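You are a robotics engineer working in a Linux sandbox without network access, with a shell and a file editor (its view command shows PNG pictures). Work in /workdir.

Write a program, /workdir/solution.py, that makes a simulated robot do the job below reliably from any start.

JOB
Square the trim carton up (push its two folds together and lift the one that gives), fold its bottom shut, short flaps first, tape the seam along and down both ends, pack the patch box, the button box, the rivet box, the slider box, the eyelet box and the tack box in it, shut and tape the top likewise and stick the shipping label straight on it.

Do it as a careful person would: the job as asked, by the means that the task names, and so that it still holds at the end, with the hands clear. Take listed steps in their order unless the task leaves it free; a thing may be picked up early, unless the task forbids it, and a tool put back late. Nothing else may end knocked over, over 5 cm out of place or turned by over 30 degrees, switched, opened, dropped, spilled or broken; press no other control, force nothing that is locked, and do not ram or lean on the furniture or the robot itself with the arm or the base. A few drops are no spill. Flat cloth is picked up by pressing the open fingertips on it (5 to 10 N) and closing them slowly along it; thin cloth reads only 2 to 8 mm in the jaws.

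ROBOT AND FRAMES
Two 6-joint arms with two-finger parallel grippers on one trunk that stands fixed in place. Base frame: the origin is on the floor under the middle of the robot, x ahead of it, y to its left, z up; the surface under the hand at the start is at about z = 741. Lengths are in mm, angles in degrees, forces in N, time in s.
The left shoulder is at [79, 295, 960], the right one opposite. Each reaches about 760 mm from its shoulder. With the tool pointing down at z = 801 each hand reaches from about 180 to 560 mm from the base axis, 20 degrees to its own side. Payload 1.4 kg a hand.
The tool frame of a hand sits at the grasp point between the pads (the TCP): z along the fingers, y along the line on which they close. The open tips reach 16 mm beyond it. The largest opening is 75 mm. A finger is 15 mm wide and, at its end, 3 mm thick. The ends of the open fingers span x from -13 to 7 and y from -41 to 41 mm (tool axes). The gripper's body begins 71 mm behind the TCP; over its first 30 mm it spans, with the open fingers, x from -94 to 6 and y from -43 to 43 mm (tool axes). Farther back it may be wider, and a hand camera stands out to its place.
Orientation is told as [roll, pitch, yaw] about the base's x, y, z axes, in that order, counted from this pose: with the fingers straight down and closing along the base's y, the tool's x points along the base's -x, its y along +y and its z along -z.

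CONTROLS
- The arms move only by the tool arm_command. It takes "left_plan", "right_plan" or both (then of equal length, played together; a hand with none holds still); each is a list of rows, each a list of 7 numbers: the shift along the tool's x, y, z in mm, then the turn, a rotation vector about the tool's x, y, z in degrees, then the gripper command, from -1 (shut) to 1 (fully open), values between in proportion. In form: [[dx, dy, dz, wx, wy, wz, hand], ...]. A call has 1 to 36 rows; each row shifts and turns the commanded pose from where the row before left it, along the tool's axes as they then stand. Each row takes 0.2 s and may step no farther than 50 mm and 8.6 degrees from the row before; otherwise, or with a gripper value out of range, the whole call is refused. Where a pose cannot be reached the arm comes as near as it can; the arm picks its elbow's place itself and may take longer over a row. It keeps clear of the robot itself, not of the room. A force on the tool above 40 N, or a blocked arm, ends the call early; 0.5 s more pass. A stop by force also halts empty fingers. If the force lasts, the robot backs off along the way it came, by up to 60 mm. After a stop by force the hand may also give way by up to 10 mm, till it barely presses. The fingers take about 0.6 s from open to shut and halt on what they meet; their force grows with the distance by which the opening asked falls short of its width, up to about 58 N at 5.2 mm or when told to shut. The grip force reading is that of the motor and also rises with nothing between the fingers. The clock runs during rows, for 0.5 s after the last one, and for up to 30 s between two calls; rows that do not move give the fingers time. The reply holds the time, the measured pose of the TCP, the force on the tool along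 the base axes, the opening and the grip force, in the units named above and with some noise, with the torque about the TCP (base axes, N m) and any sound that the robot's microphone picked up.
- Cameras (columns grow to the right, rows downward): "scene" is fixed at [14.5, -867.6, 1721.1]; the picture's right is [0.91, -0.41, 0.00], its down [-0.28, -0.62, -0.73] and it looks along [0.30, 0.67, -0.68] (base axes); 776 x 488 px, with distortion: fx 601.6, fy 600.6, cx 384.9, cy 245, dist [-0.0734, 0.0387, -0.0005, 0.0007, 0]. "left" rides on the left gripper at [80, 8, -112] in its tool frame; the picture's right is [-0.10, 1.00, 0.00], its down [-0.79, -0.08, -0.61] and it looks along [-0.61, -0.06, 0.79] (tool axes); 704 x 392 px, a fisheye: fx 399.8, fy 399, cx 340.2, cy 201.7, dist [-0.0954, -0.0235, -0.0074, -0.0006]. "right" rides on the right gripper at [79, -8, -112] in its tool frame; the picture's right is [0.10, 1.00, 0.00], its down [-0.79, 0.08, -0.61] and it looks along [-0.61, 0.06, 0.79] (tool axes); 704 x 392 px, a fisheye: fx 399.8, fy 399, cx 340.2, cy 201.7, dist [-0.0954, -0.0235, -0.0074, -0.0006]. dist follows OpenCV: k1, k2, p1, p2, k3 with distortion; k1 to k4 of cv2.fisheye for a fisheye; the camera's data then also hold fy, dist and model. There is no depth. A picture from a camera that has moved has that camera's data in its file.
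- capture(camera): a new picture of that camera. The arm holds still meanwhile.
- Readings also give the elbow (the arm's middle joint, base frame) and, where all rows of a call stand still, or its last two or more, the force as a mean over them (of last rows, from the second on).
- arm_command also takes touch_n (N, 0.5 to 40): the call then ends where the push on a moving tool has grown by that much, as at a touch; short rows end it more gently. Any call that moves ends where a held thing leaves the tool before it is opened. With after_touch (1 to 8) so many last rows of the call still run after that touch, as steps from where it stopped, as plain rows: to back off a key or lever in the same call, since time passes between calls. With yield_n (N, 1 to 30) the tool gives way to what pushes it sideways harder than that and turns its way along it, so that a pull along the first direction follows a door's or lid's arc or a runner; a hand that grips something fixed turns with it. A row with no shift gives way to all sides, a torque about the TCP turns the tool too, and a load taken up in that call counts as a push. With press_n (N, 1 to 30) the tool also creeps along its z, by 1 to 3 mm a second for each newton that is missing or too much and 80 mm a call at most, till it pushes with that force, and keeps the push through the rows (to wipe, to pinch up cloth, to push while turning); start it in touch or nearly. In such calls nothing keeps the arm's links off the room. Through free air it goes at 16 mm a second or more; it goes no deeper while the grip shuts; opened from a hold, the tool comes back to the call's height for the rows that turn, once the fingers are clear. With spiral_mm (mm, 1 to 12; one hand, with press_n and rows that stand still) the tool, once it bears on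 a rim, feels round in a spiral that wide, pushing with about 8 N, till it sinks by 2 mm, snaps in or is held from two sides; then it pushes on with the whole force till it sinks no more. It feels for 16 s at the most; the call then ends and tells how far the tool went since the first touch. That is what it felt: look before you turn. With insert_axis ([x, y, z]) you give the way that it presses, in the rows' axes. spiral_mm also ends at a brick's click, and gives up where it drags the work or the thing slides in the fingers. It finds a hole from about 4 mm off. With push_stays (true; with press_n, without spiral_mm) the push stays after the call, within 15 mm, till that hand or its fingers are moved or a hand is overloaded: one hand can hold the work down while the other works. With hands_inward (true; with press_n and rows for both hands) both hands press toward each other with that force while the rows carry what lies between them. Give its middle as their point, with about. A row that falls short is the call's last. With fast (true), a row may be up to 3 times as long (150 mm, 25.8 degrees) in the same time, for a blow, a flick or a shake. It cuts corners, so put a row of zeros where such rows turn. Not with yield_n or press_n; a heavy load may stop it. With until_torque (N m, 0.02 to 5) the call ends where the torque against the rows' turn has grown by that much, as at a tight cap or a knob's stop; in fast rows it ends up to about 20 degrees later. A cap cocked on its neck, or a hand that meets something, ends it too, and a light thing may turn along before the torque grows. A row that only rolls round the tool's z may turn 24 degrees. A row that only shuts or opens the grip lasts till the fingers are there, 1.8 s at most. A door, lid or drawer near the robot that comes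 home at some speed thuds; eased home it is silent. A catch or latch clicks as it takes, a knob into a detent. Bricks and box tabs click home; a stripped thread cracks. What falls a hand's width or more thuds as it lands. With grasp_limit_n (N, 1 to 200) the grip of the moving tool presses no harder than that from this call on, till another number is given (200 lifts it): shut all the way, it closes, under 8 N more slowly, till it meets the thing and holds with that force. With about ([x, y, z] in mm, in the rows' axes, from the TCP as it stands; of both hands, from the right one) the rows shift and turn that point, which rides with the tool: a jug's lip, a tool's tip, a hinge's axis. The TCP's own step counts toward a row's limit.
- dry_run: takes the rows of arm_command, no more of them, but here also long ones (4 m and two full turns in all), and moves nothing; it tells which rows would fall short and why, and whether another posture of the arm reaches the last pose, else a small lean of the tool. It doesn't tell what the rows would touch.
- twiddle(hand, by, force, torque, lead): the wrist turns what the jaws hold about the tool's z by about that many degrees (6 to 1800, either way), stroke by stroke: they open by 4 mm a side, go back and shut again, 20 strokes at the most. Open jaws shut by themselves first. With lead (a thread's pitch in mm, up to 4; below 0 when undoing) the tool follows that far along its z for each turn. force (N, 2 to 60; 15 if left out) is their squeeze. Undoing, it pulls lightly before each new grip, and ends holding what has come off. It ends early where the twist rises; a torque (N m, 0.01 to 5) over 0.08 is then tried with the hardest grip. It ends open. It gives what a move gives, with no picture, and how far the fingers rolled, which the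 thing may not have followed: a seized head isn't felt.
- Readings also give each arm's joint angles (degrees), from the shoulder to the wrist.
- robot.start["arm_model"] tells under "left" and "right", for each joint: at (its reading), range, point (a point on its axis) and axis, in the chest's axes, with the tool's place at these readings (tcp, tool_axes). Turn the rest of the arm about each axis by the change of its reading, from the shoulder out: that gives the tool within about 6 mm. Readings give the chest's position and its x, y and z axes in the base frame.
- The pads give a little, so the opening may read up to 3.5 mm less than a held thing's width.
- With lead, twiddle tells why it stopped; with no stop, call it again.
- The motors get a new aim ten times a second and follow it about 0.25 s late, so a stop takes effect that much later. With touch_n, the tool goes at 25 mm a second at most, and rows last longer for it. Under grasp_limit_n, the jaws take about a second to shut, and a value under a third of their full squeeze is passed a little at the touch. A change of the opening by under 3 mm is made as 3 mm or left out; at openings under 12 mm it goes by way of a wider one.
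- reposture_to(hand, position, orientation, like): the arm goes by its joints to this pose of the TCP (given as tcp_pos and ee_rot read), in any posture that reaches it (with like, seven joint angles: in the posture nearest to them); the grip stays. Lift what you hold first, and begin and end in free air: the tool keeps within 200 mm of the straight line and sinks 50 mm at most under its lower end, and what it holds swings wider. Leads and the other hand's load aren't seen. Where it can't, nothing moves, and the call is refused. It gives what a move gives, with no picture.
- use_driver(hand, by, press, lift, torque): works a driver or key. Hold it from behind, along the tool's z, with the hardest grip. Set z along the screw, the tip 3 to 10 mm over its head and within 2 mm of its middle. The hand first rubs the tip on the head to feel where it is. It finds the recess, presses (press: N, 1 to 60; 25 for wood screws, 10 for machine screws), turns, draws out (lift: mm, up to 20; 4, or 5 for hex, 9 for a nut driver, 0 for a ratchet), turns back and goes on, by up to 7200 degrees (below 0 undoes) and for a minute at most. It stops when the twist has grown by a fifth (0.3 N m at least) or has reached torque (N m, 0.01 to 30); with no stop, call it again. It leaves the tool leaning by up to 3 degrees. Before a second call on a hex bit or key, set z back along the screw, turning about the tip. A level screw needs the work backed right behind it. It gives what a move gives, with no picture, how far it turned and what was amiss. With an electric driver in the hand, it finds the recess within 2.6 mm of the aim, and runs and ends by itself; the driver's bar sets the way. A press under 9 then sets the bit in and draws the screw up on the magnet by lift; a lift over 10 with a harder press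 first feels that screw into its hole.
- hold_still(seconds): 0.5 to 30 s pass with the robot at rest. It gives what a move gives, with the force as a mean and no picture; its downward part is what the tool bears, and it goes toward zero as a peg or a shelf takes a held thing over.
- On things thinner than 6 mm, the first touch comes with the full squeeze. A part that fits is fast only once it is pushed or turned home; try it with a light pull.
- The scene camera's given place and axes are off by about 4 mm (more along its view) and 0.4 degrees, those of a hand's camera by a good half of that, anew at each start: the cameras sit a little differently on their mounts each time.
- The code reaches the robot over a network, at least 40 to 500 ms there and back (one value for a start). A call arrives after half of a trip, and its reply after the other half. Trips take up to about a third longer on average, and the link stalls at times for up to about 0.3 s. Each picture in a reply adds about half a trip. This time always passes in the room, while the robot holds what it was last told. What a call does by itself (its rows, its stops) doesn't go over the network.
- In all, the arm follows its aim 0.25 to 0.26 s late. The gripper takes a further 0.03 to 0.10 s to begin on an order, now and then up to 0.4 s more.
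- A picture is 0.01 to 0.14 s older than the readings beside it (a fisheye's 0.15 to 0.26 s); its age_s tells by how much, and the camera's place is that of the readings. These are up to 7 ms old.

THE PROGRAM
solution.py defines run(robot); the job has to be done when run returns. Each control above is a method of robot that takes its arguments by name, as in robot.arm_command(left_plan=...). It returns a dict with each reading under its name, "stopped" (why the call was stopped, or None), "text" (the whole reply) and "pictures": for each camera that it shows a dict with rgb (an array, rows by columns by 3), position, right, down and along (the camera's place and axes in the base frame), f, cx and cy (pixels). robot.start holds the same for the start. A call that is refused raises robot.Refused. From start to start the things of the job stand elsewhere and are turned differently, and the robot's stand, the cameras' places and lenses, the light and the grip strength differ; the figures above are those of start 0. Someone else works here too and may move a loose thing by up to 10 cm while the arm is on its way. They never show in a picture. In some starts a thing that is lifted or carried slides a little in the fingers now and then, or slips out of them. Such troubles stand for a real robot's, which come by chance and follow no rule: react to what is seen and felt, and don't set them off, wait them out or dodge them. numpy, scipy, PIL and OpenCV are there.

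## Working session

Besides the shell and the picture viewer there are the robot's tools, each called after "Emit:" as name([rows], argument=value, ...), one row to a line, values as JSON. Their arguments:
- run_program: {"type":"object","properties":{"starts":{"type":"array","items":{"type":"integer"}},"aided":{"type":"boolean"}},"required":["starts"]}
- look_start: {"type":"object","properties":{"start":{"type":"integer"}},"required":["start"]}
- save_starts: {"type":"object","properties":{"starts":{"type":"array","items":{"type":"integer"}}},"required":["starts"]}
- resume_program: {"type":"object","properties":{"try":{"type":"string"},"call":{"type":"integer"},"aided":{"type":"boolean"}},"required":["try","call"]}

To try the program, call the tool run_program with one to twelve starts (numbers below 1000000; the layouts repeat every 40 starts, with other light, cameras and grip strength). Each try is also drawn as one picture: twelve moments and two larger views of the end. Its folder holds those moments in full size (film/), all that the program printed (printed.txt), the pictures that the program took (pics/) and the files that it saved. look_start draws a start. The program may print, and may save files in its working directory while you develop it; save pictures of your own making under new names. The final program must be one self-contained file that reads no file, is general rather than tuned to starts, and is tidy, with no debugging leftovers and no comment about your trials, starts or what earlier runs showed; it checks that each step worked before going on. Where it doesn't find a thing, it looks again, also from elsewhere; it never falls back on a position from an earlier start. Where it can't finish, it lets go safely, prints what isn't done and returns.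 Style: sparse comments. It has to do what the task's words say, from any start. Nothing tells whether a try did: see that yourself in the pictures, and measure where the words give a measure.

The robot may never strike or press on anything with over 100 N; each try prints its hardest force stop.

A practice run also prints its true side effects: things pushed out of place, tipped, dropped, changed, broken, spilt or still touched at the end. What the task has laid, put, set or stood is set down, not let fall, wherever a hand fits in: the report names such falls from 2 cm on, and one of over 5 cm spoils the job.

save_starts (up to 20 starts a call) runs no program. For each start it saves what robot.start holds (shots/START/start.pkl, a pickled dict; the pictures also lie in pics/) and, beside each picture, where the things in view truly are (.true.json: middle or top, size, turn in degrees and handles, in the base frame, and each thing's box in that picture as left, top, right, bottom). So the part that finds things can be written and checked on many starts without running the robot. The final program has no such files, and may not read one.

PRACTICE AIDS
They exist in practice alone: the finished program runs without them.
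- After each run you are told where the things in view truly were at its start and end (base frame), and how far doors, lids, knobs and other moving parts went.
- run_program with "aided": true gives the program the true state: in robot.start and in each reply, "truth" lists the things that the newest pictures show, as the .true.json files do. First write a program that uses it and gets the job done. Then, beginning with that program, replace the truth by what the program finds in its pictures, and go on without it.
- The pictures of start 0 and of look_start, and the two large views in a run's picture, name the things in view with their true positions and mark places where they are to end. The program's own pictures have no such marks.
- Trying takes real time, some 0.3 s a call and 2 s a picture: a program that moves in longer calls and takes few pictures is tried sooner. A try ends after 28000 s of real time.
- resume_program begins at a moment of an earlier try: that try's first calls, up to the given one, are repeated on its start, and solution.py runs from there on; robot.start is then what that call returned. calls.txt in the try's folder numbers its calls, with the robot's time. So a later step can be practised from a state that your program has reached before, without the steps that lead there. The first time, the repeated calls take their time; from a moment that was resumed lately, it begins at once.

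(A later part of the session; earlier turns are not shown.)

View /workdir/tmp/m.png

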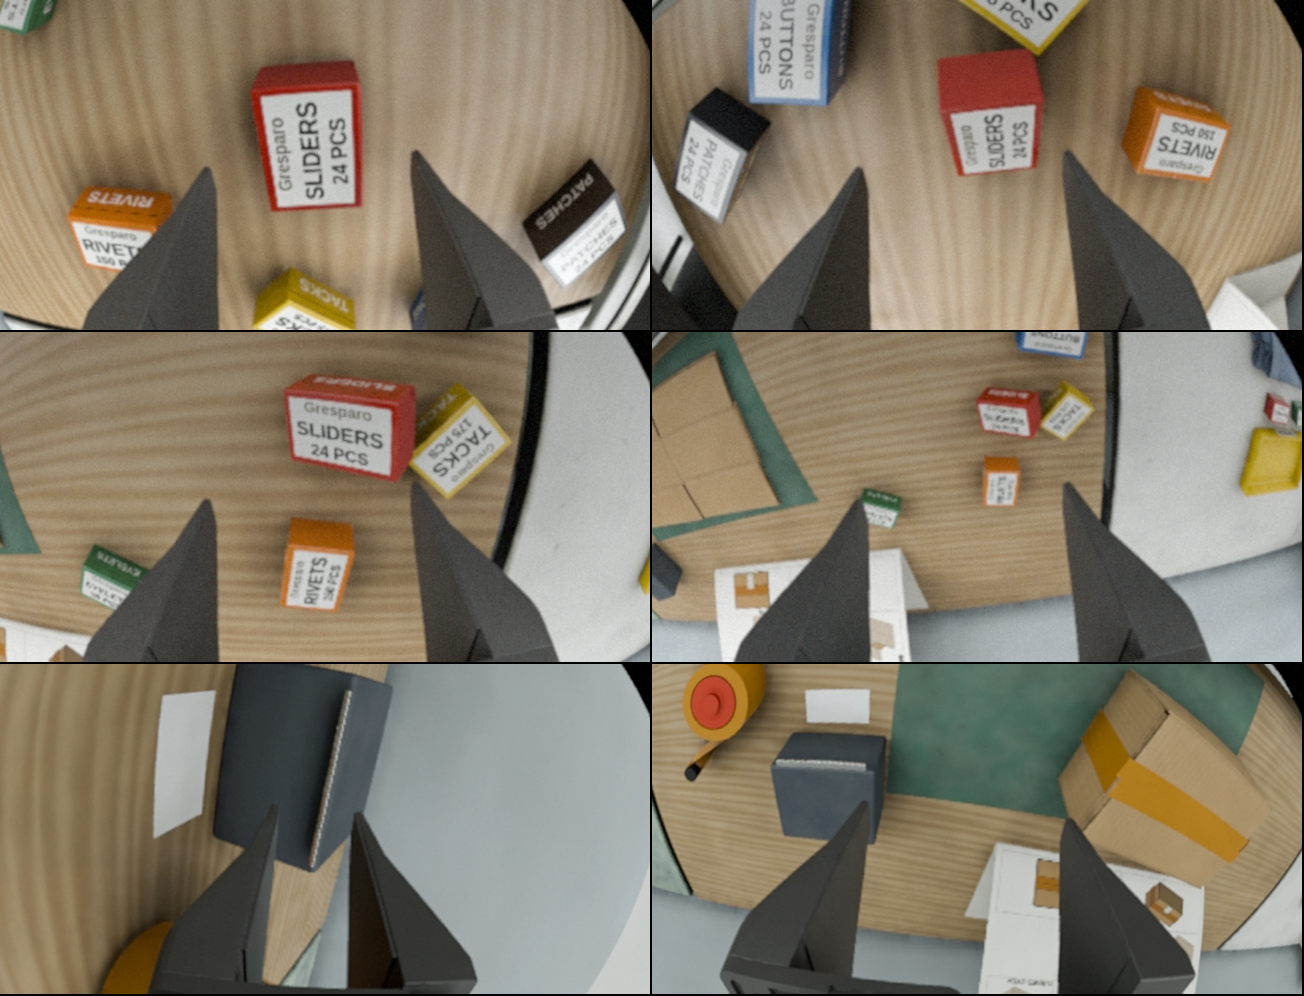

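```bash
cd /workdir/tmp && python3 - <<'EOF'
from lib import *
import pickle
last=None
for f in sorted(glob.glob('/workdir/runs/083_start11/see_*.pkl')):
    k,vs,a=pickle.load(open(f,'rb'))
    for v in vs:
        t=v['truth'].get('shipping label')
        if t: 
            print(v['n'],k,t['centre'],t['tilt'],end='; ')
EOF
echo; grep -E "^==|gun |clamp" ../runs/083_start11/log.txt | cut -c1-100 | sed -n 8,70p
```

```text
2 survey [449.0, -405.0, 815.0] 0; 3 survey [449.0, -405.0, 815.0] 0; 5 survey [449.0, -405.0, 815.0] 0; 6 survey [449.0, -405.0, 815.0] 0; 8 survey [449.0, -405.0, 815.0] 0; 9 survey [449.0, -405.0, 815.0] 0; 11 survey [449.0, -405.0, 815.0] 0; 12 survey [449.0, -405.0, 815.0] 0; 14 survey [449.0, -405.0, 815.0] 0; 15 survey [449.0, -405.0, 815.0] 0; 17 survey [449.0, -405.0, 815.0] 0; 18 survey [449.0, -405.0, 815.0] 0; 20 survey [449.0, -405.0, 815.0] 0; 21 survey [449.0, -405.0, 815.0] 0; 23 survey [449.0, -405.0, 815.0] 0; 24 survey [449.0, -405.0, 815.0] 0; 26 survey [449.0, -405.0, 815.0] 0; 27 survey [449.0, -405.0, 815.0] 0; 29 survey [449.0, -405.0, 815.0] 0; 30 survey [449.0, -405.0, 815.0] 0; 33 box [449.0, -405.0, 815.0] 0; 36 box [449.0, -405.0, 815.0] 0; 45 box [449.0, -405.0, 815.0] 0; 47 box [449.0, -405.0, 815.0] 0; 51 box [449.0, -405.0, 815.0] 0; 60 box [449.0, -405.0, 815.0] 0; 62 box [449.0, -405.0, 815.0] 0; 66 box [449.0, -405.0, 815.0] 0; 75 box [449.0, -405.0, 815.0] 0; 87 carton [449.0, -405.0, 815.0] 0; 88 carton [449.0, -405.0, 815.0] 0; 100 carton [449.0, -405.0, 815.0] 0; 101 carton [449.0, -405.0, 815.0] 0; 122 carton [424.0, -406.0, 740.0] 180; 123 carton [424.0, -406.0, 740.0] 180; 137 carton [424.0, -406.0, 740.0] 180; 138 carton [424.0, -406.0, 740.0] 180; 145 carton [424.0, -406.0, 740.0] 180; 146 carton [424.0,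 -406.0, 740.0] 180; 154 carton [424.0, -406.0, 740.0] 180; 155 carton [424.0, -406.0, 740.0] 180; 157 gun [424.0, -406.0, 740.0] 180; 159 gun [424.0, -406.0, 740.0] 180; 169 gun [424.0, -406.0, 740.0] 180; 199 carton [424.0, -406.0, 740.0] 180; 200 carton [424.0, -406.0, 740.0] 180; 202 carton [424.0, -406.0, 740.0] 180; 203 carton [424.0, -406.0, 740.0] 180; 213 carton [424.0, -406.0, 740.0] 180; 214 carton [424.0, -406.0, 740.0] 180; 236 carton [424.0, -406.0, 740.0] 180; 237 carton [424.0, -406.0, 740.0] 180; 239 carton [424.0, -406.0, 740.0] 180; 240 carton [424.0, -406.0, 740.0] 180; 242 gun [424.0, -406.0, 740.0] 180; 245 gun [424.0, -406.0, 740.0] 180; 294 gun [424.0, -406.0, 740.0] 180; 296 carton [424.0, -406.0, 740.0] 180; 297 carton [424.0, -406.0, 740.0] 180; 304 carton [424.0, -406.0, 740.0] 180; 305 carton [424.0, -406.0, 740.0] 180; 312 carton [424.0, -406.0, 740.0] 180; 313 carton [424.0, -406.0, 740.0] 180; 320 carton [424.0, -406.0, 740.0] 180; 321 carton [424.0, -406.0, 740.0] 180; 328 carton [424.0, -406.0, 740.0] 180; 329 carton [424.0, -406.0, 740.0] 180; 338 carton [424.0, -406.0, 740.0] 180; 339 carton [424.0, -406.0, 740.0] 180; 342 box [424.0, -406.0, 740.0] 180; 346 box [424.0, -406.0, 740.0] 180; 359 packed [424.0, -406.0, 740.0] 180; 362 box [424.0, -406.0, 740.0] 180; 365 box [424.0, -406.0, 740.0] 180; 377 packed [424.0, -406.0, 740.0] 180; 380 box [424.0, -406.0, 740.0] 180; 384 box [424.0, -406.0, 740.0] 180; 392 carton [424.0, -406.0, 740.0] 180; 393 carton [424.0, -406.0, 740.0] 180; 396 search [424.0, -406.0, 740.0] 180; 398 search [424.0, -406.0, 740.0] 180; 400 search [424.0, -406.0, 740.0] 180; 402 search [424.0, -406.0, 740.0] 180; 404 box [424.0, -406.0, 740.0] 180; 407 box [424.0, -406.0, 740.0] 180; 421 packed [424.0, -406.0, 740.0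] 180; 424 box [424.0, -406.0, 740.0] 180; 428 box [424.0, -406.0, 740.0] 180; 442 packed [424.0, -406.0, 740.0] 180; 445 box [424.0, -406.0, 740.0] 180; 447 box [424.0, -406.0, 740.0] 180; 461 packed [424.0, -406.0, 740.0] 180; 464 box [424.0, -406.0, 740.0] 180; 468 box [424.0, -406.0, 740.0] 180; 481 packed [424.0, -406.0, 740.0] 180; 484 carton [424.0, -406.0, 740.0] 180; 485 carton [424.0, -406.0, 740.0] 180; 515 carton [424.0, -406.0, 740.0] 180; 516 carton [424.0, -406.0, 740.0] 180; 518 carton [424.0, -406.0, 740.0] 180; 519 carton [424.0, -406.0, 740.0] 180; 528 carton [424.0, -406.0, 740.0] 180; 529 carton [424.0, -406.0, 740.0] 180; 551 carton [424.0, -406.0, 740.0] 180; 552 carton [424.0, -406.0, 740.0] 180; 554 carton [424.0, -406.0, 740.0] 180; 555 carton [424.0, -406.0, 740.0] 180; 557 gun [424.0, -406.0, 740.0] 180; 560 gun [424.0, -406.0, 740.0] 180; 608 gun [424.0, -406.0, 740.0] 180; 610 carton [424.0, -406.0, 740.0] 180; 611 carton [424.0, -406.0, 740.0] 180; 613 gun [424.0, -406.0, 740.0] 180; 616 gun [424.0, -406.0, 740.0] 180; 626 gun [424.0, -406.0, 740.0] 180; 633 carton [424.0, -406.0, 740.0] 180; 634 carton [424.0, -406.0, 740.0] 180; 641 carton [424.0, -406.0, 740.0] 180; 642 carton [424.0, -406.0, 740.0] 180; 645 label [424.0, -406.0, 740.0] 180; 648 search [424.0, -406.0, 740.0] 180; 650 search [424.0, -406.0, 740.0] 180; 652 search [424.0, -406.0, 740.0] 180; 654 search [424.0, -406.0, 740.0] 180; 648 search [424.0, -406.0, 740.0] 180; 650 search [424.0, -406.0, 740.0] 180; 652 search [424.0, -406.0, 740.0] 180; 654 search [424.0, -406.0, 740.0] 180; 657 search [424.0, -406.0, 740.0] 180; 659 search [424.0, -406.0, 740.0] 180; 661 search [424.0, -406.0, 740.0] 180; 663 search [424.0, -406.0, 740.0] 180; 665 carton [424.0, -406.0, 740.0] 180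; 666 carton [424.0, -406.0, 740.0] 180; 669 label [424.0, -406.0, 740.0] 180; 672 search [424.0, -406.0, 740.0] 180; 674 search [424.0, -406.0, 740.0] 180; 676 search [424.0, -406.0, 740.0] 180; 678 search [424.0, -406.0, 740.0] 180; 672 search [424.0, -406.0, 740.0] 180; 674 search [424.0, -406.0, 740.0] 180; 676 search [424.0, -406.0, 740.0] 180; 678 search [424.0, -406.0, 740.0] 180; 681 search [424.0, -406.0, 740.0] 180; 683 search [424.0, -406.0, 740.0] 180; 685 search [424.0, -406.0, 740.0] 180; 687 search [424.0, -406.0, 740.0] 180; 689 carton [424.0, -406.0, 740.0] 180; 690 carton [424.0, -406.0, 740.0] 180; 693 label [424.0, -406.0, 740.0] 180; 696 search [424.0, -406.0, 740.0] 180; 698 search [424.0, -406.0, 740.0] 180; 700 search [424.0, -406.0, 740.0] 180; 702 search [424.0, -406.0, 740.0] 180; 704 carton [424.0, -406.0, 740.0] 180; 705 carton [424.0, -406.0, 740.0] 180; 708 label [424.0, -406.0, 740.0] 180; 711 search [424.0, -406.0, 740.0] 180; 713 search [424.0, -406.0, 740.0] 180; 715 search [424.0, -406.0, 740.0] 180; 717 search [424.0, -406.0, 740.0] 180; 719 carton [424.0, -406.0, 740.0] 180; 720 carton [424.0, -406.0, 740.0] 180; 723 label [424.0, -406.0, 740.0] 180; 726 search [424.0, -406.0, 740.0] 180; 728 search [424.0, -406.0, 740.0] 180; 730 search [424.0, -406.0, 740.0] 180; 732 search [424.0, -406.0, 740.0] 180; 734 carton [424.0, -406.0, 740.0] 180; 735 carton [424.0, -406.0, 740.0] 180; 738 label [424.0, -406.0, 740.0] 180; 741 search [424.0, -406.0, 740.0] 180; 743 search [424.0, -406.0, 740.0] 180; 745 search [424.0, -406.0, 740.0] 180; 747 search [424.0, -406.0, 740.0] 180; 749 carton [424.0, -406.0, 740.0] 180; 750 carton [424.0, -406.0, 740.0] 180; 
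#157 gun 324,-575,769 -0 e 0,2,0 -1.5 tilt 0 sup 38,91,56
#159 gun 324,-575,769 0 e 0,2,0 -0.8 tilt 0 sup 34,34,48
#169 gun 358,-620,769 34 e 2,3,0 -0.7 tilt 0 sup 39,85,53
== 4 get the tape gun ready: call 169, t=320 (real 27)
== 5 fold the short bottom flaps: call 203, t=368 (real 62)
== 6 fold the long bottom flaps: call 240, t=430 (real 77)
#242 gun 354,-623,769 35 e -3,3,0 0.5 tilt 0 sup 29,99,23
#245 gun 358,-621,769 35 e 2,3,0 0.5 tilt 0 sup 45,100,18
#294 gun 364,-619,769 34 e 0,3,0 0.3 tilt 0 sup 42,100,21
== 7 tape the bottom: call 297, t=549 (real 172)
#297 clamp [ 14. -18.] ((-1, 15), (-1, 70))
#297 clamp [25. 25.] ((-1, 50), (-1, -45))
#305 clamp [28. 29.] ((-1, 0), (-1, 45))
#313 clamp [12. 16.] ((-1, 70), (-1, 70))
#321 clamp [9. 9.] ((-1, 60), (-1, 60))
== 8 turn the carton over: call 329, t=631 (real 81)
== 9 pack the patch box: call 360, t=683 (real 47)
== 10 pack the button box: call 378, t=717 (real 34)
== 11 pack the rivet box: call 422, t=788 (real 67)
== 12 pack the slider box: call 443, t=820 (real 31)
== 13 pack the eyelet box: call 462, t=851 (real 34)
== 14 pack the tack box: call 485, t=887 (real 37)
== 15 fold the short top flaps: call 519, t=934 (real 64)
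== 16 fold the long top flaps: call 555, t=995 (real 68)
#557 gun 363,-620,769 34 e -1,3,0 0.2 tilt 0 sup 35,100,21
#560 gun 361,-621,769 34 e -4,3,0 0.2 tilt 0 sup 35,99,19
#608 gun 369,-617,769 34 e -1,3,0 -0.1 tilt 0 sup 42,100,21
== 17 tape the top: call 611, t=1114 (real 188)
#613 gun 371,-617,769 33 e 1,3,0 -1.2 tilt 0 sup 40,95,52
#616 gun 370,-617,769 33 e 1,3,0 -0.9 tilt 0 sup 35,41,48
#626 gun 324,-574,769 0 e 2,3,0 0.1 tilt 0 sup 40,84,53
== 18 put the tape gun back: call 626, t=1136 (real 22)
#626 clamp [15.  3.] ((-1, 0), (-1, 40))
#626 clamp [28. 25.] ((-1, 50), (-1, -45))
#634 clamp [21. 21.] ((-1, 0), (-1, 30))
```

```bash
cd /workdir && sed -n '/#75 /,/#123 /p' runs/083_start11/log.txt | cut -c1-150; cd tmp; python3 v9.py 083:11:101/carton 083:11:123/carton
```

```text
#75 button box 307,459,757 105 h34 e 1,2,0 0.0 tilt 0 sup 23,88,49
#75 flat carton from [ 378.7 -113.8  746.8] -15 to [ 310.  -110.   746.8] 0 room 24
#78 drag 0.1 lag [-0.5 -1.  -0. ] [ 0.2  1.8 -0. ]
#79 drag 0.3 lag [-1.9 -1.9 -0. ] [-0.2  3.3 -0. ]
#80 drag 0.6 lag [-3.4 -2.6 -0. ] [-1.1  4.3 -0. ]
#81 drag 0.8 lag [-4.  -3.3 -0. ] [-2.1  4.7 -0. ]
#82 drag 0.9 lag [-4.1 -3.8 -0. ] [-2.7  5.1 -0. ]
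#83 drag 1.0 lag [-4.  -4.2 -0. ] [-3.2  5.2 -0. ]
#84 drag 1.0 lag [-3.9 -4.4 -0. ] [-3.6  5.1 -0. ]
#88 watch C 328,-107,747 yaw 0 up 0,-100,0 sh 2 fl 0,0,0,0|0,0,0,0 e -1,-2,-2 -0.5 sh 0 fl 0,0,0,0 sup 36,0,61
== 1 make room for the carton: call 88, t=158 (real 130)
#88 flat carton from [ 327.5 -107.   746.8] 0 to [ 310.  -110.   746.8] 0 room 24
#91 drag 0.1 lag [-0.2 -2.9 -0. ] [ 0.   1.4 -0. ]
#92 drag 0.3 lag [-0.4 -5.9 -0. ] [-0.1  2.6 -0. ]
#93 drag 0.6 lag [-0.5 -7.  -0. ] [-0.4  3.7 -0. ]
#94 drag 0.8 lag [-0.5 -5.7 -0. ] [-0.9  4.3 -0. ]
#95 drag 0.9 lag [-0.7 -4.3 -0. ] [-1.4  5.  -0. ]
#96 drag 1.0 lag [-1. -3. -0.] [-1.9  5.6 -0. ]
#97 drag 1.0 lag [-1.3 -1.8 -0. ] [-2.4  5.6 -0. ]
#101 watch C 327,-105,747 yaw 1 up 0,-100,0 sh 2 fl 0,0,0,0|0,0,0,0 e 0,-1,-2 -0.2 sh 0 fl 0,0,0,0 sup 36,0,60
#103 both 0 | l u-263 h1 F 2,-4 | r u195 h1 F 0,-1
#104 both 5 | l u-246 h1 F 3,-3 | r u162 h3 F -1,0
#105 both 8 | l u-247 h1 F 6,-2 | r u162 h35 F -4,0
#106 both 12 | l u-248 h2 F 10,-2 | r u163 h37 F -8,0
#107 both 16 | l u-249 h2 F 13,-2 | r u163 h38 F -12,0
#108 both 20 | l u-251 h2 F 17,-2 | r u164 h38 F -16,-1
#109 both 24 | l u-252 h2 F 21,-2 | r u164 h39 F -20,-1
#110 both 28 | l u-252 h2 F 24,-2 | r u166 h39 F -24,-1
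#111 both 32 | l u-253 h2 F 27,-1 | r u162 h46 F -29,-4
#112 both 12 | l u-249 h2 F 11,-4 | r u159 h44 F -9,-2
#113 both 12 | l u-246 h2 F 8,-3 | r u151 h73 F -9,-1
#114 both 8 | l u-246 h2 F 5,-4 | r u130 h104 F -7,-1
#115 both 6 | l u-246 h1 F 4,-4 | r u98 h136 F -5,-3
#116 both 4 | l u-246 h1 F 3,-4 | r u54 h160 F -3,-6
#117 both 4 | l u-246 h1 F 2,-5 | r u0 h160 F -1,-1
#118 both 3 | l u-247 h1 F 2,-5 | r u-37 h157 F 0,-1
#119 both 3 | l u-246 h1 F 2,-5 | r u-65 h149 F 0,-1
#123 watch C 328,-59,807 yaw 1 up 0,-100,0 sh 47 fl 0,0,0,0|0,0,0,0 e 0,-3,2 -0.7 sh 1 fl 0,0,0,0 sup 28,0,71
```

View /workdir/tmp/m.png

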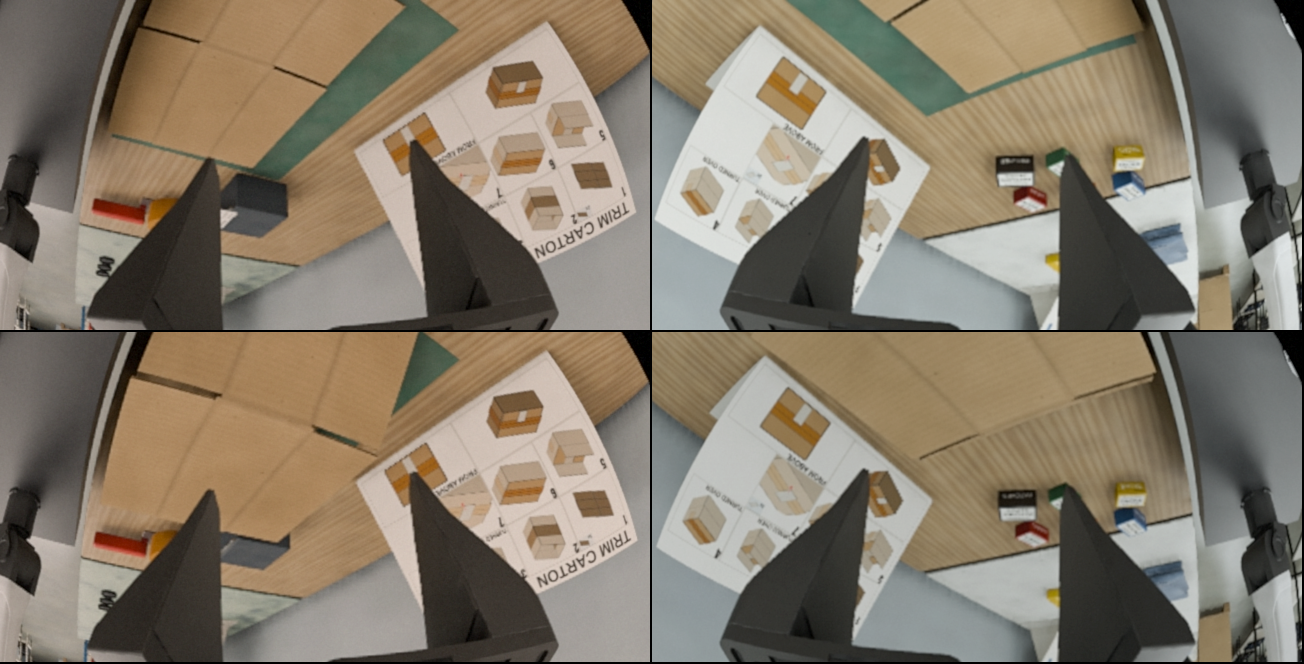

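```bash
cd /workdir/tmp && python3 - <<'EOF'
from lib import *
ims=[]
for s in (16,17,19):
    for f in sorted(glob.glob('/workdir/runs/083_start%d/see_*inspect.pkl'%s)):
        ims.append(load(f)[1][0].rgb[:300,130:570])
    f=sorted(glob.glob('/workdir/runs/083_start%d/see_*label.pkl'%s))[-1]; ims.append(load(f)[1][0].rgb[:300,130:570])
save('m.png',ims,3,0.8)
EOF
grep -h -A7 "packed" ../runs/083_start19/log.txt | grep -E "packed|^     " | tail -8 | cut -c1-150; grep -h "in the carton" ../runs/083_*/log.txt | awk '{print $2,$NF}' | tr '\n' ' '; grep -h -E "^#[0-9]+ label" ../runs/083_start1[679]/log.txt | cut -c1-120
```

```text
     eyelet box 0,-34,34 3
#482 packed  >C 388,28,793 yaw -15 up 0,0,100 sh 92 fl 1,0,0,-1|90,102,90,103
     patch box 0,-33,-28 3
     button box 0,27,-31 0
     rivet box 2,-37,5 3
     slider box 2,31,1 0
     eyelet box 0,-34,34 3
     tack box 2,30,30 0
patch [np.int64(189)] button [np.int64(28)] rivet [np.int64(112)] slider [np.int64(83)] eyelet [np.int64(111)] tack [np.int64(58)] patch [np.int64(395)] button [np.int64(23)] rivet [np.int64(103)] slider [np.int64(65)] eyelet [np.int64(83)] tack [np.int64(95)] patch [np.int64(158)] button [np.int64(23)] rivet [np.int64(117)] slider [np.int64(83)] eyelet [np.int64(100)] tack [np.int64(72)] patch [np.int64(328)] button [np.int64(23)] rivet [np.int64(102)] slider [np.int64(76)] eyelet [np.int64(110)] tack [np.int64(62)] patch [np.int64(354)] button [np.int64(24)] rivet [np.int64(112)] slider [np.int64(65)] #734 label 482,-465,818 -176 e 1,0,3 2.0 tilt 0 sup 42,99,37
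#751 label 380,9,846 -102 e 0,2,-3 1.4 tilt 0 sup 35,89,96
#760 label 380,10,846 -102 e 0,2,0 1.2 tilt 0 sup 42,100,100
#762 label 380,10,846 -102 e 0,2,0 0.6 tilt 0 sup 42,100,100
#775 label 381,9,846 -102 e 0,3,0 1.2 tilt 0 sup 43,100,100
#659 label 669,-462,813 151 e 0,4,-2 -1.2 tilt 0 sup 38,97,49
#674 label 374,9,846 -102 e 2,1,-4 1.3 tilt 3 sup 31,75,99
#683 label 374,9,846 -102 e 0,0,0 1.3 tilt 0 sup 42,100,100
#685 label 374,9,846 -102 e 0,0,0 1.3 tilt 0 sup 42,100,100
#698 label 374,9,846 -102 e 0,0,0 1.3 tilt 0 sup 44,100,100
#637 label 579,-398,817 -166 e 0,-1,2 0.6 tilt 0 sup 45,99,36
#651 label 382,12,846 -104 e -1,2,-4 1.3 tilt 0 sup 34,88,98
#660 label 382,10,846 -104 e 0,3,0 1.3 tilt 0 sup 39,100,100
#662 label 382,10,846 -104 e 0,3,0 1.3 tilt 0 sup 40,100,100
#675 label 382,10,846 -104 e 0,2,0 1.3 tilt 0 sup 39,100,100
```

View /workdir/tmp/m.png

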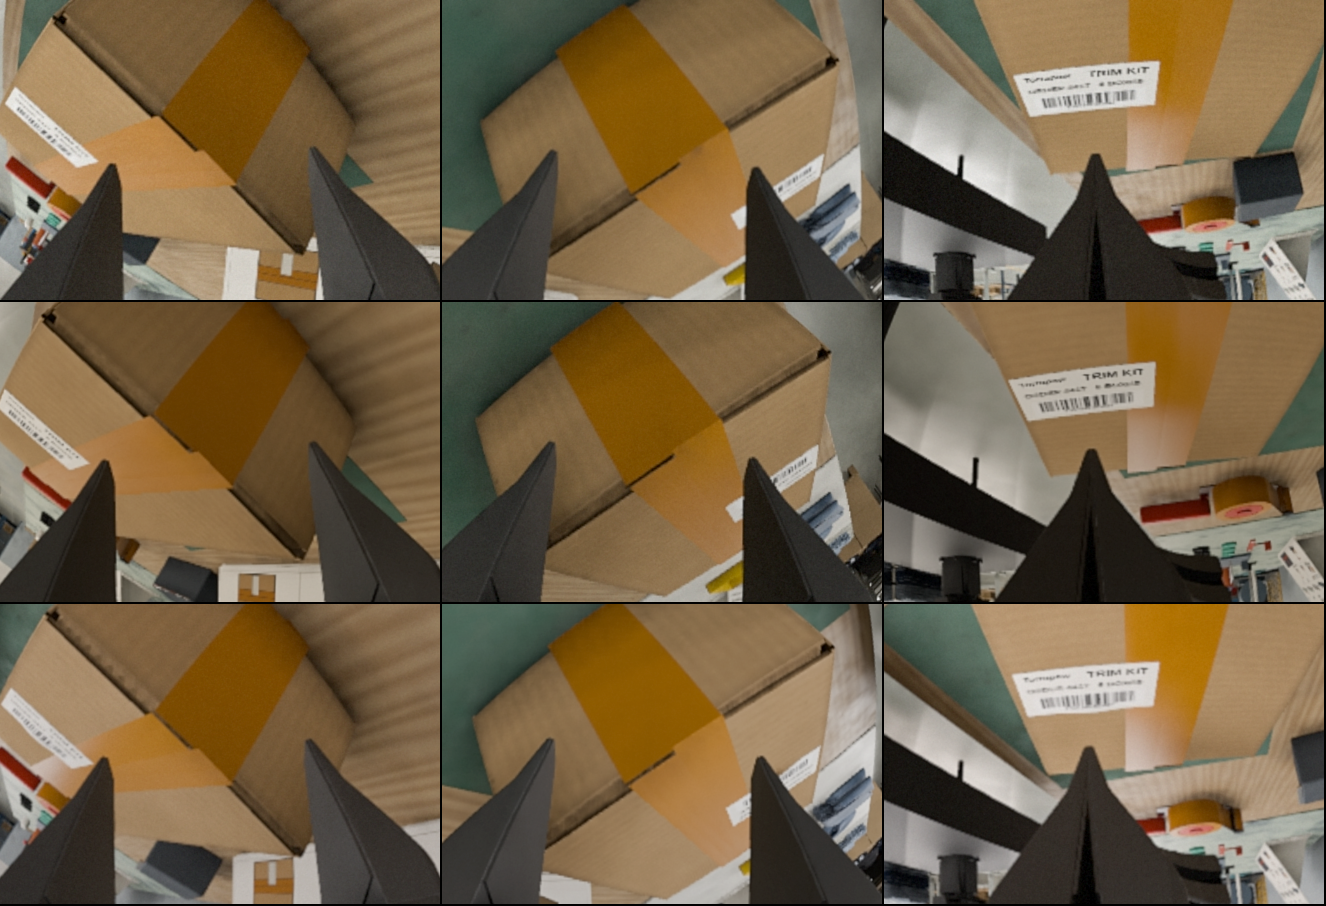

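```bash
cd /workdir && python3 - <<'EOF'
import sys; sys.path.insert(0,'tmp')
from ed import *
sub('src/b_shapes.py','''def feeder_block(label, overhang=30):
    """The label's R has its first column along its short side, pointing off the feeder."""
    centre, R = label
    return block(V(*centre[:2], TABLE + 36) - R[:, 0] * (61 - overhang / 2), (55 + overhang / 2, 57, 37), R)
''','''def feeder_blocks(label):
    """The feeder, and some room around the label; its R has the first column along its short side, pointing off the feeder."""
    centre, R = label
    return [block(V(*centre[:2], TABLE + 36) - R[:, 0] * 61, (55, 57, 37), R), block(V(*centre[:2], FEEDER_TOP - 4), (28, 44, 10), R)]
''')
sub('src/f_job.py','arms.room["feeder"] = [feeder_block(self.label)]','arms.room["feeder"] = feeder_blocks(self.label)')
sub('src/i_label.py','arms.room["feeder"] = [feeder_block(self.label, 0)]','arms.room["feeder"] = feeder_blocks(self.label)[:1]')
sub('src/i_label.py','        arms.room["feeder"] = [feeder_block(self.label)]\n','')
sub('src/i_label.py','''            self.label = self.look_for("label", partial(find_label, table=self.table), "right")
''','''            arms.room["feeder"] = feeder_blocks(self.label)
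            self.label = self.look_for("label", partial(find_label, table=self.table), "right")
''')
between('src/f_job.py','    def centre_flat_carton(self):','        lag = {s: np.zeros(3)','''    def centre_flat_carton(self):
        """Sees to it that the flat carton lies where both hands get at its folds; tells whether it does."""
        places = [(x, y) for x in range(400, 294, -15) for y in range(-140, -34, 15) if x == 400 or x - 70 > self.table.near]
        goal = max((self.carton.rested(place, lying(yaw)) for place in places for yaw in (0, 5, -5)),
                   key=lambda c: min(self.squaring_room(c), 22) - abs(c.yaw) / 2 - abs(c.centre[0] - 400) / 20 - abs(c.centre[1] + 100) / 30)
        for drags in range(4):
            carton, room = self.carton, self.squaring_room(self.carton)
            note("flat carton from %s %.0f room %.0f to %s %.0f room %.0f" % (I(carton.centre), carton.yaw, room, I(goal.centre), goal.yaw, self.squaring_room(goal)))
            if abs(carton.yaw) < 10 and carton.centre[0] < 425 and room > min(14, self.squaring_room(goal) - 3) - 3 * drags:
                return True
            self.drag(goal)
        return False

    def drag(self, goal):
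        """Drags the flat carton under two fingertips."""
        arms, carton = self.arms, self.carton
''')
sub('src/f_job.py','''            lag.update({s: np.clip(0.4 * lag[s] + 0.6 * arms.force(s, TIP), -7, 7) * V(1, 1, 0) for s in SIDES})
''','''            felt = {s: 0.25 * lag[s] + 0.75 * arms.force(s, TIP) * V(1, 1, 0) for s in SIDES}
            pinch = at.seam * (at.seam @ (felt["left"] - felt["right"])) / 2
            lag.update({s: np.clip(felt[s] - pinch * SIGN[s], -7, 7) for s in SIDES})
''')
sub('src/f_job.py','''            if self.carton.shear < 30:
                self.centre_flat_carton()
                self.open_up()
            else:
                self.overbend()
''','''            if self.carton.shear > 30:
                self.overbend()
            elif self.centre_flat_carton():
                self.open_up()
''')
sub('src/h_boxes.py','''                    goals = [box_at(box, spot, yaw) for yaw in range(0, 360, 15)]
''','''                    goals = [goal for yaw in range(0, 360, 15) for goal in [box_at(box, spot, yaw)] if apart([goal], arms.room["boxes"]) > 12]
''')
sub('src/b_shapes.py','''                for centre, R, half in blocks), default=999)
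''','''                for centre, R, half in blocks), default=999)


def apart(these, those):
    """The gap between two groups of level blocks."""
    return min(distance(footprint(these), those), distance(footprint(those), these))
''')
sub('src/b_shapes.py','''    """The corners of level blocks, halfway up."""
    return np.array([centre + R @ (half * V(i, j, 0)) for centre, R, half in blocks for i in (1, -1) for j in (1, -1)])''','''    """The corners, the middles of the sides and the centres of level blocks, halfway up."""
    return np.array([centre + R @ (half * V(i, j, 0)) for centre, R, half in blocks for i in (1, 0, -1) for j in (1, 0, -1)]).reshape(-1, 3)''')
sub('src/b_shapes.py','''    return min((np.linalg.norm(np.maximum(np.abs((np.asarray(points) - centre) @ R) - half, 0), axis=1).min()
''','''    return min((np.linalg.norm(np.maximum(np.abs((np.asarray(points) - centre) @ R) - half, 0), axis=1).min(initial=999)
''')
sub('src/g_tape.py','''                    and min(distance(footprint(blocks), feeder), distance(footprint(feeder), blocks)) > 22
                    and min(''','''                    and apart(blocks, feeder) > 22 and min(''')
sub('src/h_boxes.py','''room["feeder"] + room["gun"] + (''','''room["feeder"] + [(centre, R, half + 25) for centre, R, half in room["gun"]] + (''')
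sub('tmp/ts.py','oth=[feeder_block(find_label(vs,tb))]','oth=feeder_blocks(find_label(vs,tb))')
EOF
cat > t2.py <<'EOF'
def run(robot):
    job = mkjob(robot); a = job.arms; name = "eyelet box"; box = job.boxes[name]; job.mind_boxes(name)
    _print(I(box[0]), heading(box[1][:,0]), [I(b[0]) for b in a.room["leaflet"]], show(job.carton))
    with a.supposing(OPEN):
      for s in SIDES:
        for axis in (1, 0):
          for flip in (1, -1):
            for twist in (0, 15, -15, 30, -30):
              r = [a.ease(s, approach(box_grip(box, axis, flip, lean, twist))) for lean in (0, 15, 25, 35, 42, 50, 60)]
              if max(r) > -50: _print(s, axis, flip, twist, I(r))
      _print(job.plan_shift(name, in_work_area))
EOF
DRY=1 python3 mk.py t2.py 083_start7 s1 | head -30
```

```text
resume 083_start7 88
635,-133,747 81.77117254504049 ['832,86,832'] C 402,-119,747 yaw -2 up 0,-100,0 sh 2 fl 0,0,0,0|0,0,0,0
right 1 1 -15 -99,-99,-99,-99,2,-33,-68
right 1 1 -30 -99,-99,-99,3,2,-37,-68
right 0 1 0 -99,-99,-99,3,2,-39,-68
right 0 1 15 -99,-99,-99,3,2,-39,-68
right 0 1 -15 -99,-99,-99,3,2,-38,-68
right 0 1 30 -99,-99,-99,3,2,-39,-68
right 0 1 -30 -99,-99,-99,-99,2,-36,-68
None
mock ok, 0 s (cpu 0)
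```

```bash
cd /workdir && cat > t2.py <<'EOF'
def run(robot):
    job = mkjob(robot); a = job.arms; name = "eyelet box"; box = job.boxes[name]; job.mind_boxes(name)
    with a.supposing(OPEN):
      s = "right"
      for how in ((0,1,30,0),(0,1,35,0),(0,1,38,0),(0,1,42,0),(0,1,50,0),(0,-1,-35,0),(1,1,35,-30)):
        for pose in approach(box_grip(box, *how)):
            q = a.kin[s].rough(*pose[:2])
            if q is None: _print(how, None); continue
            P, r = a.spheres(s, q); out = {}
            for g, bs in a.room.items():
                for c, R, h in bs:
                    d = np.linalg.norm(np.maximum(np.abs((P[:-2] - c) @ R) - h, 0), axis=1) - r[:-2]
                    if d.min() < 15: out[g] = (round(d.min()), int(d.argmin()))
            _print(how, I(q), "%.0f" % a.kin[s].margin(q), out)
EOF
DRY=1 python3 mk.py t2.py 083_start7 s1 | head -30; python3 - <<'EOF'
import json,numpy as np
for s in range(20):
    T={t['name']:t for c in ('scene','left','right') for t in json.load(open('/workdir/shots/%d/pics/000_%s.true.json'%(s,c)))['things']}
    print(s,[(n[:3],*[int(x) for x in t['centre'][:2]],int(min(np.hypot(t['centre'][0]-60,t['centre'][1]-y) for y in (300,-300)))) for n,t in T.items() if n.split()[0] in 'patch button rivet slider eyelet tack'.split() and (t['centre'][1]<60 or np.hypot(t['centre'][0]-60,t['centre'][1]-300)>570)])
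EOF
```

```text
resume 083_start7 88
(0, 1, 30, 0) 18,75,40,38,103,23 35 {'table': (2, 1)}
(0, 1, 30, 0) 20,56,60,37,104,25 46 {}
(0, 1, 30, 0) 18,72,34,46,103,23 30 {}
(0, 1, 35, 0) 19,69,54,25,105,22 47 {'table': (1, 1)}
(0, 1, 35, 0) 21,51,73,25,106,25 58 {}
(0, 1, 35, 0) 19,64,51,32,105,22 47 {}
(0, 1, 38, 0) 19,66,61,18,106,22 50 {'table': (1, 1), 'carton': (13, 48)}
(0, 1, 38, 0) 22,48,79,19,108,24 64 {}
(0, 1, 38, 0) 19,61,59,25,106,22 54 {}
(0, 1, 42, 0) 20,64,68,10,108,21 52 {'table': (1, 1), 'carton': (8, 48)}
(0, 1, 42, 0) 23,46,86,10,110,24 67 {}
(0, 1, 42, 0) 20,58,66,17,108,21 58 {}
(0, 1, 50, 0) 21,61,79,-6,112,20 55 {'table': (-9, 48), 'carton': (-14, 48)}
(0, 1, 50, 0) 25,43,99,-7,115,23 63 {}
(0, 1, 50, 0) 21,54,79,0,112,20 61 {}
(0, -1, -35, 0) 22,61,82,6,107,-154 -40 {'table': (0, 2), 'carton': (4, 30)}
(0, -1, -35, 0) 25,44,96,9,108,-151 -38 {}
(0, -1, -35, 0) 22,54,82,12,107,-154 -40 {}
(1, 1, 35, -30) 12,73,45,34,68,-35 41 {'table': (1, 1)}
(1, 1, 35, -30) 8,55,63,35,67,-38 48 {}
(1, 1, 35, -30) 12,69,42,41,68,-35 37 {}
mock ok, 0 s (cpu 0)

0 []
1 [('tac', 584, -9, 599)]
2 []
3 [('pat', 710, 221, 654)]
4 [('sli', 604, 83, 585), ('eye', 646, 258, 587)]
5 [('tac', 708, 171, 660)]
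6 [('tac', 679, 185, 629)]
7 [('pat', 633, 15, 639), ('riv', 633, 206, 580), ('eye', 635, -131, 599)]
8 [('tac', 565, -18, 578)]
9 [('tac', 582, -1, 601)]
10 [('but', 631, 198, 580)]
11 []
12 [('eye', 615, -11, 625), ('tac', 625, 65, 611)]
13 [('but', 692, 176, 644), ('riv', 700, 280, 640)]
14 [('eye', 572, -55, 567)]
15 []
16 [('riv', 643, 286, 583)]
17 [('tac', 681, 181, 632)]
18 [('pat', 592, 93, 570)]
19 []
```

```bash
cd /workdir && python3 - <<'EOF'
import sys; sys.path.insert(0,'tmp')
from ed import *
between('src/h_boxes.py','        self.boxes[name] = box\n        for other in others:','    def grasp(','''        self.boxes[name] = on_table(box)
        for other in others:
            if showing([view], self.boxes[other][0], faces(box)):
                seen = fit_box(view, other, self.boxes[other], 0.45)
                if seen and (seen[2] == self.boxes[other][2]).all():
                    self.boxes[other] = on_table(seen)
                note(other, found=self.boxes[other])
        return box

''')
sub('src/h_boxes.py','''            if (box[2] != guess[2]).any() or norm((box[0] - guess[0])[:2]) > 10 + ahead / 2 or arms.ease(s, [pose, back(pose, 30)]) < 0:
''','''            with arms.supposing(OPEN, "table"):
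                room = arms.ease(s, [pose, back(pose, 30)])
            if room < 0 or (box[2] != guess[2]).any() or norm((box[0] - guess[0])[:2]) > 10 + ahead / 2:
''')
sub('src/b_shapes.py','''def gun_blocks(''','''def on_table(box):
    return box_at(box, box[0][:2], heading(box[1][:, 0]))


def gun_blocks(''')
EOF
cat > t2.py <<'EOF'
def run(robot):
    global SPY
    job = mkjob(robot); SPY = True
    try: job.fold_long_flaps()
    except Failed as e: print(e)
EOF
python3 mk.py t2.py 083_start16 224 | head; grep -n "^22[3-6]" runs/083_start16/calls.txt | cut -c1-120
```

```text
resume 083_start16 224
mock ok, 39 s (cpu 1)

223:223 409.8 s capture
224:224 409.9 s capture
225:225 415.5 s arm_command
226:226 417.3 s arm_command
```

Emit:
resume_program(try="083_start16", call=224, aided=true)

```text
start 16: the program ran to its end; ended at 454 s after 43 calls; force stops 0; side effects: none; picture: runs/084_start16/film.png
truly, at the start (base frame, mm): trim carton middle [473.0, -79.0, 743.0], turned -96.0 degrees; patch box middle [466.0, 305.0, 758.0], turned 75.0 degrees; trim carton inside top [429.0, -74.0, 829.0], turned -96.0 degrees; button box middle [418.0, 174.0, 757.0], turned 18.0 degrees; rivet box middle [643.0, 286.0, 755.0], turned 24.0 degrees; slider box middle [363.0, 290.0, 755.0], turned 139.0 degrees; eyelet box middle [525.0, 117.0, 754.0], turned -33.0 degrees; tack box middle [300.0, 173.0, 754.0], turned -152.0 degrees; shipping label middle [483.0, -465.0, 815.0], turned -88.0 degrees; trim carton front bottom flap middle [380.0, -69.0, 743.0], turned to 0.0 degrees (shut 90.0, open 0.0); trim carton left bottom flap middle [387.0, -34.0, 750.0], turned to 0.0 degrees (shut 90.0, open 0.0); trim carton back bottom flap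 middle [362.0, -238.0, 753.0], turned to 0.0 degrees (shut 90.0, open 0.0); trim carton left wall middle [477.0, -44.0, 750.0], turned to 2.0 degrees (shut 90.0, open 0.0); trim carton back wall middle [455.0, -248.0, 753.0], turned to 178.0 degrees (shut 90.0, open 0.0); trim carton left top flap middle [566.0, -53.0, 750.0], turned to 0.0 degrees (shut 90.0, open 0.0); trim carton front top flap middle [566.0, -89.0, 743.0], turned to 0.0 degrees (shut 90.0, open 0.0)
truly, at the end (base frame, mm): trim carton middle [345.0, -136.0, 877.0], turned -43.0 degrees; patch box middle [467.0, 306.0, 758.0], turned 75.0 degrees; trim carton inside top [404.0, -72.0, 922.0], turned -43.0 degrees; button box middle [534.0, 379.0, 757.0], turned 105.0 degrees; rivet box middle [643.0, 286.0, 755.0], turned 24.0 degrees; slider box middle [348.0, 321.0, 755.0], turned -135.0 degrees; eyelet box middle [290.0, 399.0, 754.0], turned 0.0 degrees; tack box middle [413.0, 401.0, 754.0], turned -136.0 degrees; shipping label middle [483.0, -465.0, 815.0], turned -88.0 degrees; trim carton front bottom flap middle [369.0, -110.0, 954.0], turned to 53.4 degrees (shut 90.0, open 0.0); trim carton right bottom flap middle [466.0, -127.0, 918.0], turned to 98.0 degrees (shut 90.0, open 0.0); trim carton back bottom flap middle [457.0, -24.0, 968.0], turned to 21.2 degrees (shut 90.0, open 0.0); trim carton left bottom flap middle [347.0, -22.0, 920.0], turned to 95.0 degrees (shut 90.0, open 0.0); trim carton right wall middle [496.0, -157.0, 877.0], turned to 87.7 degrees (shut 90.0, open 0.0); trim carton left wall middle [317.0, 8.0, 877.0], turned to 87.7 degrees (shut 90.0, open 0.0); trim carton front top flap middle [346.0, -135.0, 784.0], turned to 1.5 degrees (shut 90.0, open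 0.0)
truly, parts that move: trim carton front bottom flap turns from 90 (shut) to 0 (open) degrees: 0 at the start, -1 to 90.4 on the way, 53.4 at the end; trim carton left bottom flap turns from 90 (shut) to 0 (open) degrees: 0 at the start, 0 to 163.9 on the way, 95 at the end; trim carton back bottom flap turns from 90 (shut) to 0 (open) degrees: 0 at the start, 0 to 45.3 on the way, 21.2 at the end; trim carton left wall turns from 90 (shut) to 0 (open) degrees: 2 at the start, 2 to 135 on the way, 87.7 at the end; trim carton back wall turns from 90 (shut) to 0 (open) degrees: 178 at the start, 45 to 178 on the way, 92.3 at the end; trim carton left top flap turns from 90 (shut) to 0 (open) degrees: 0 at the start, 0 to 0.2 on the way, 0.2 at the end; trim carton front top flap turns from 90 (shut) to 0 (open) degrees: 0 at the start, 0 to 8.8 on the way, 1.5 at the end; trim carton back top flap turns from 90 (shut) to 0 (open) degrees: 0 at the start, -1.3 to 0.7 on the way, -1.3 at the end
```

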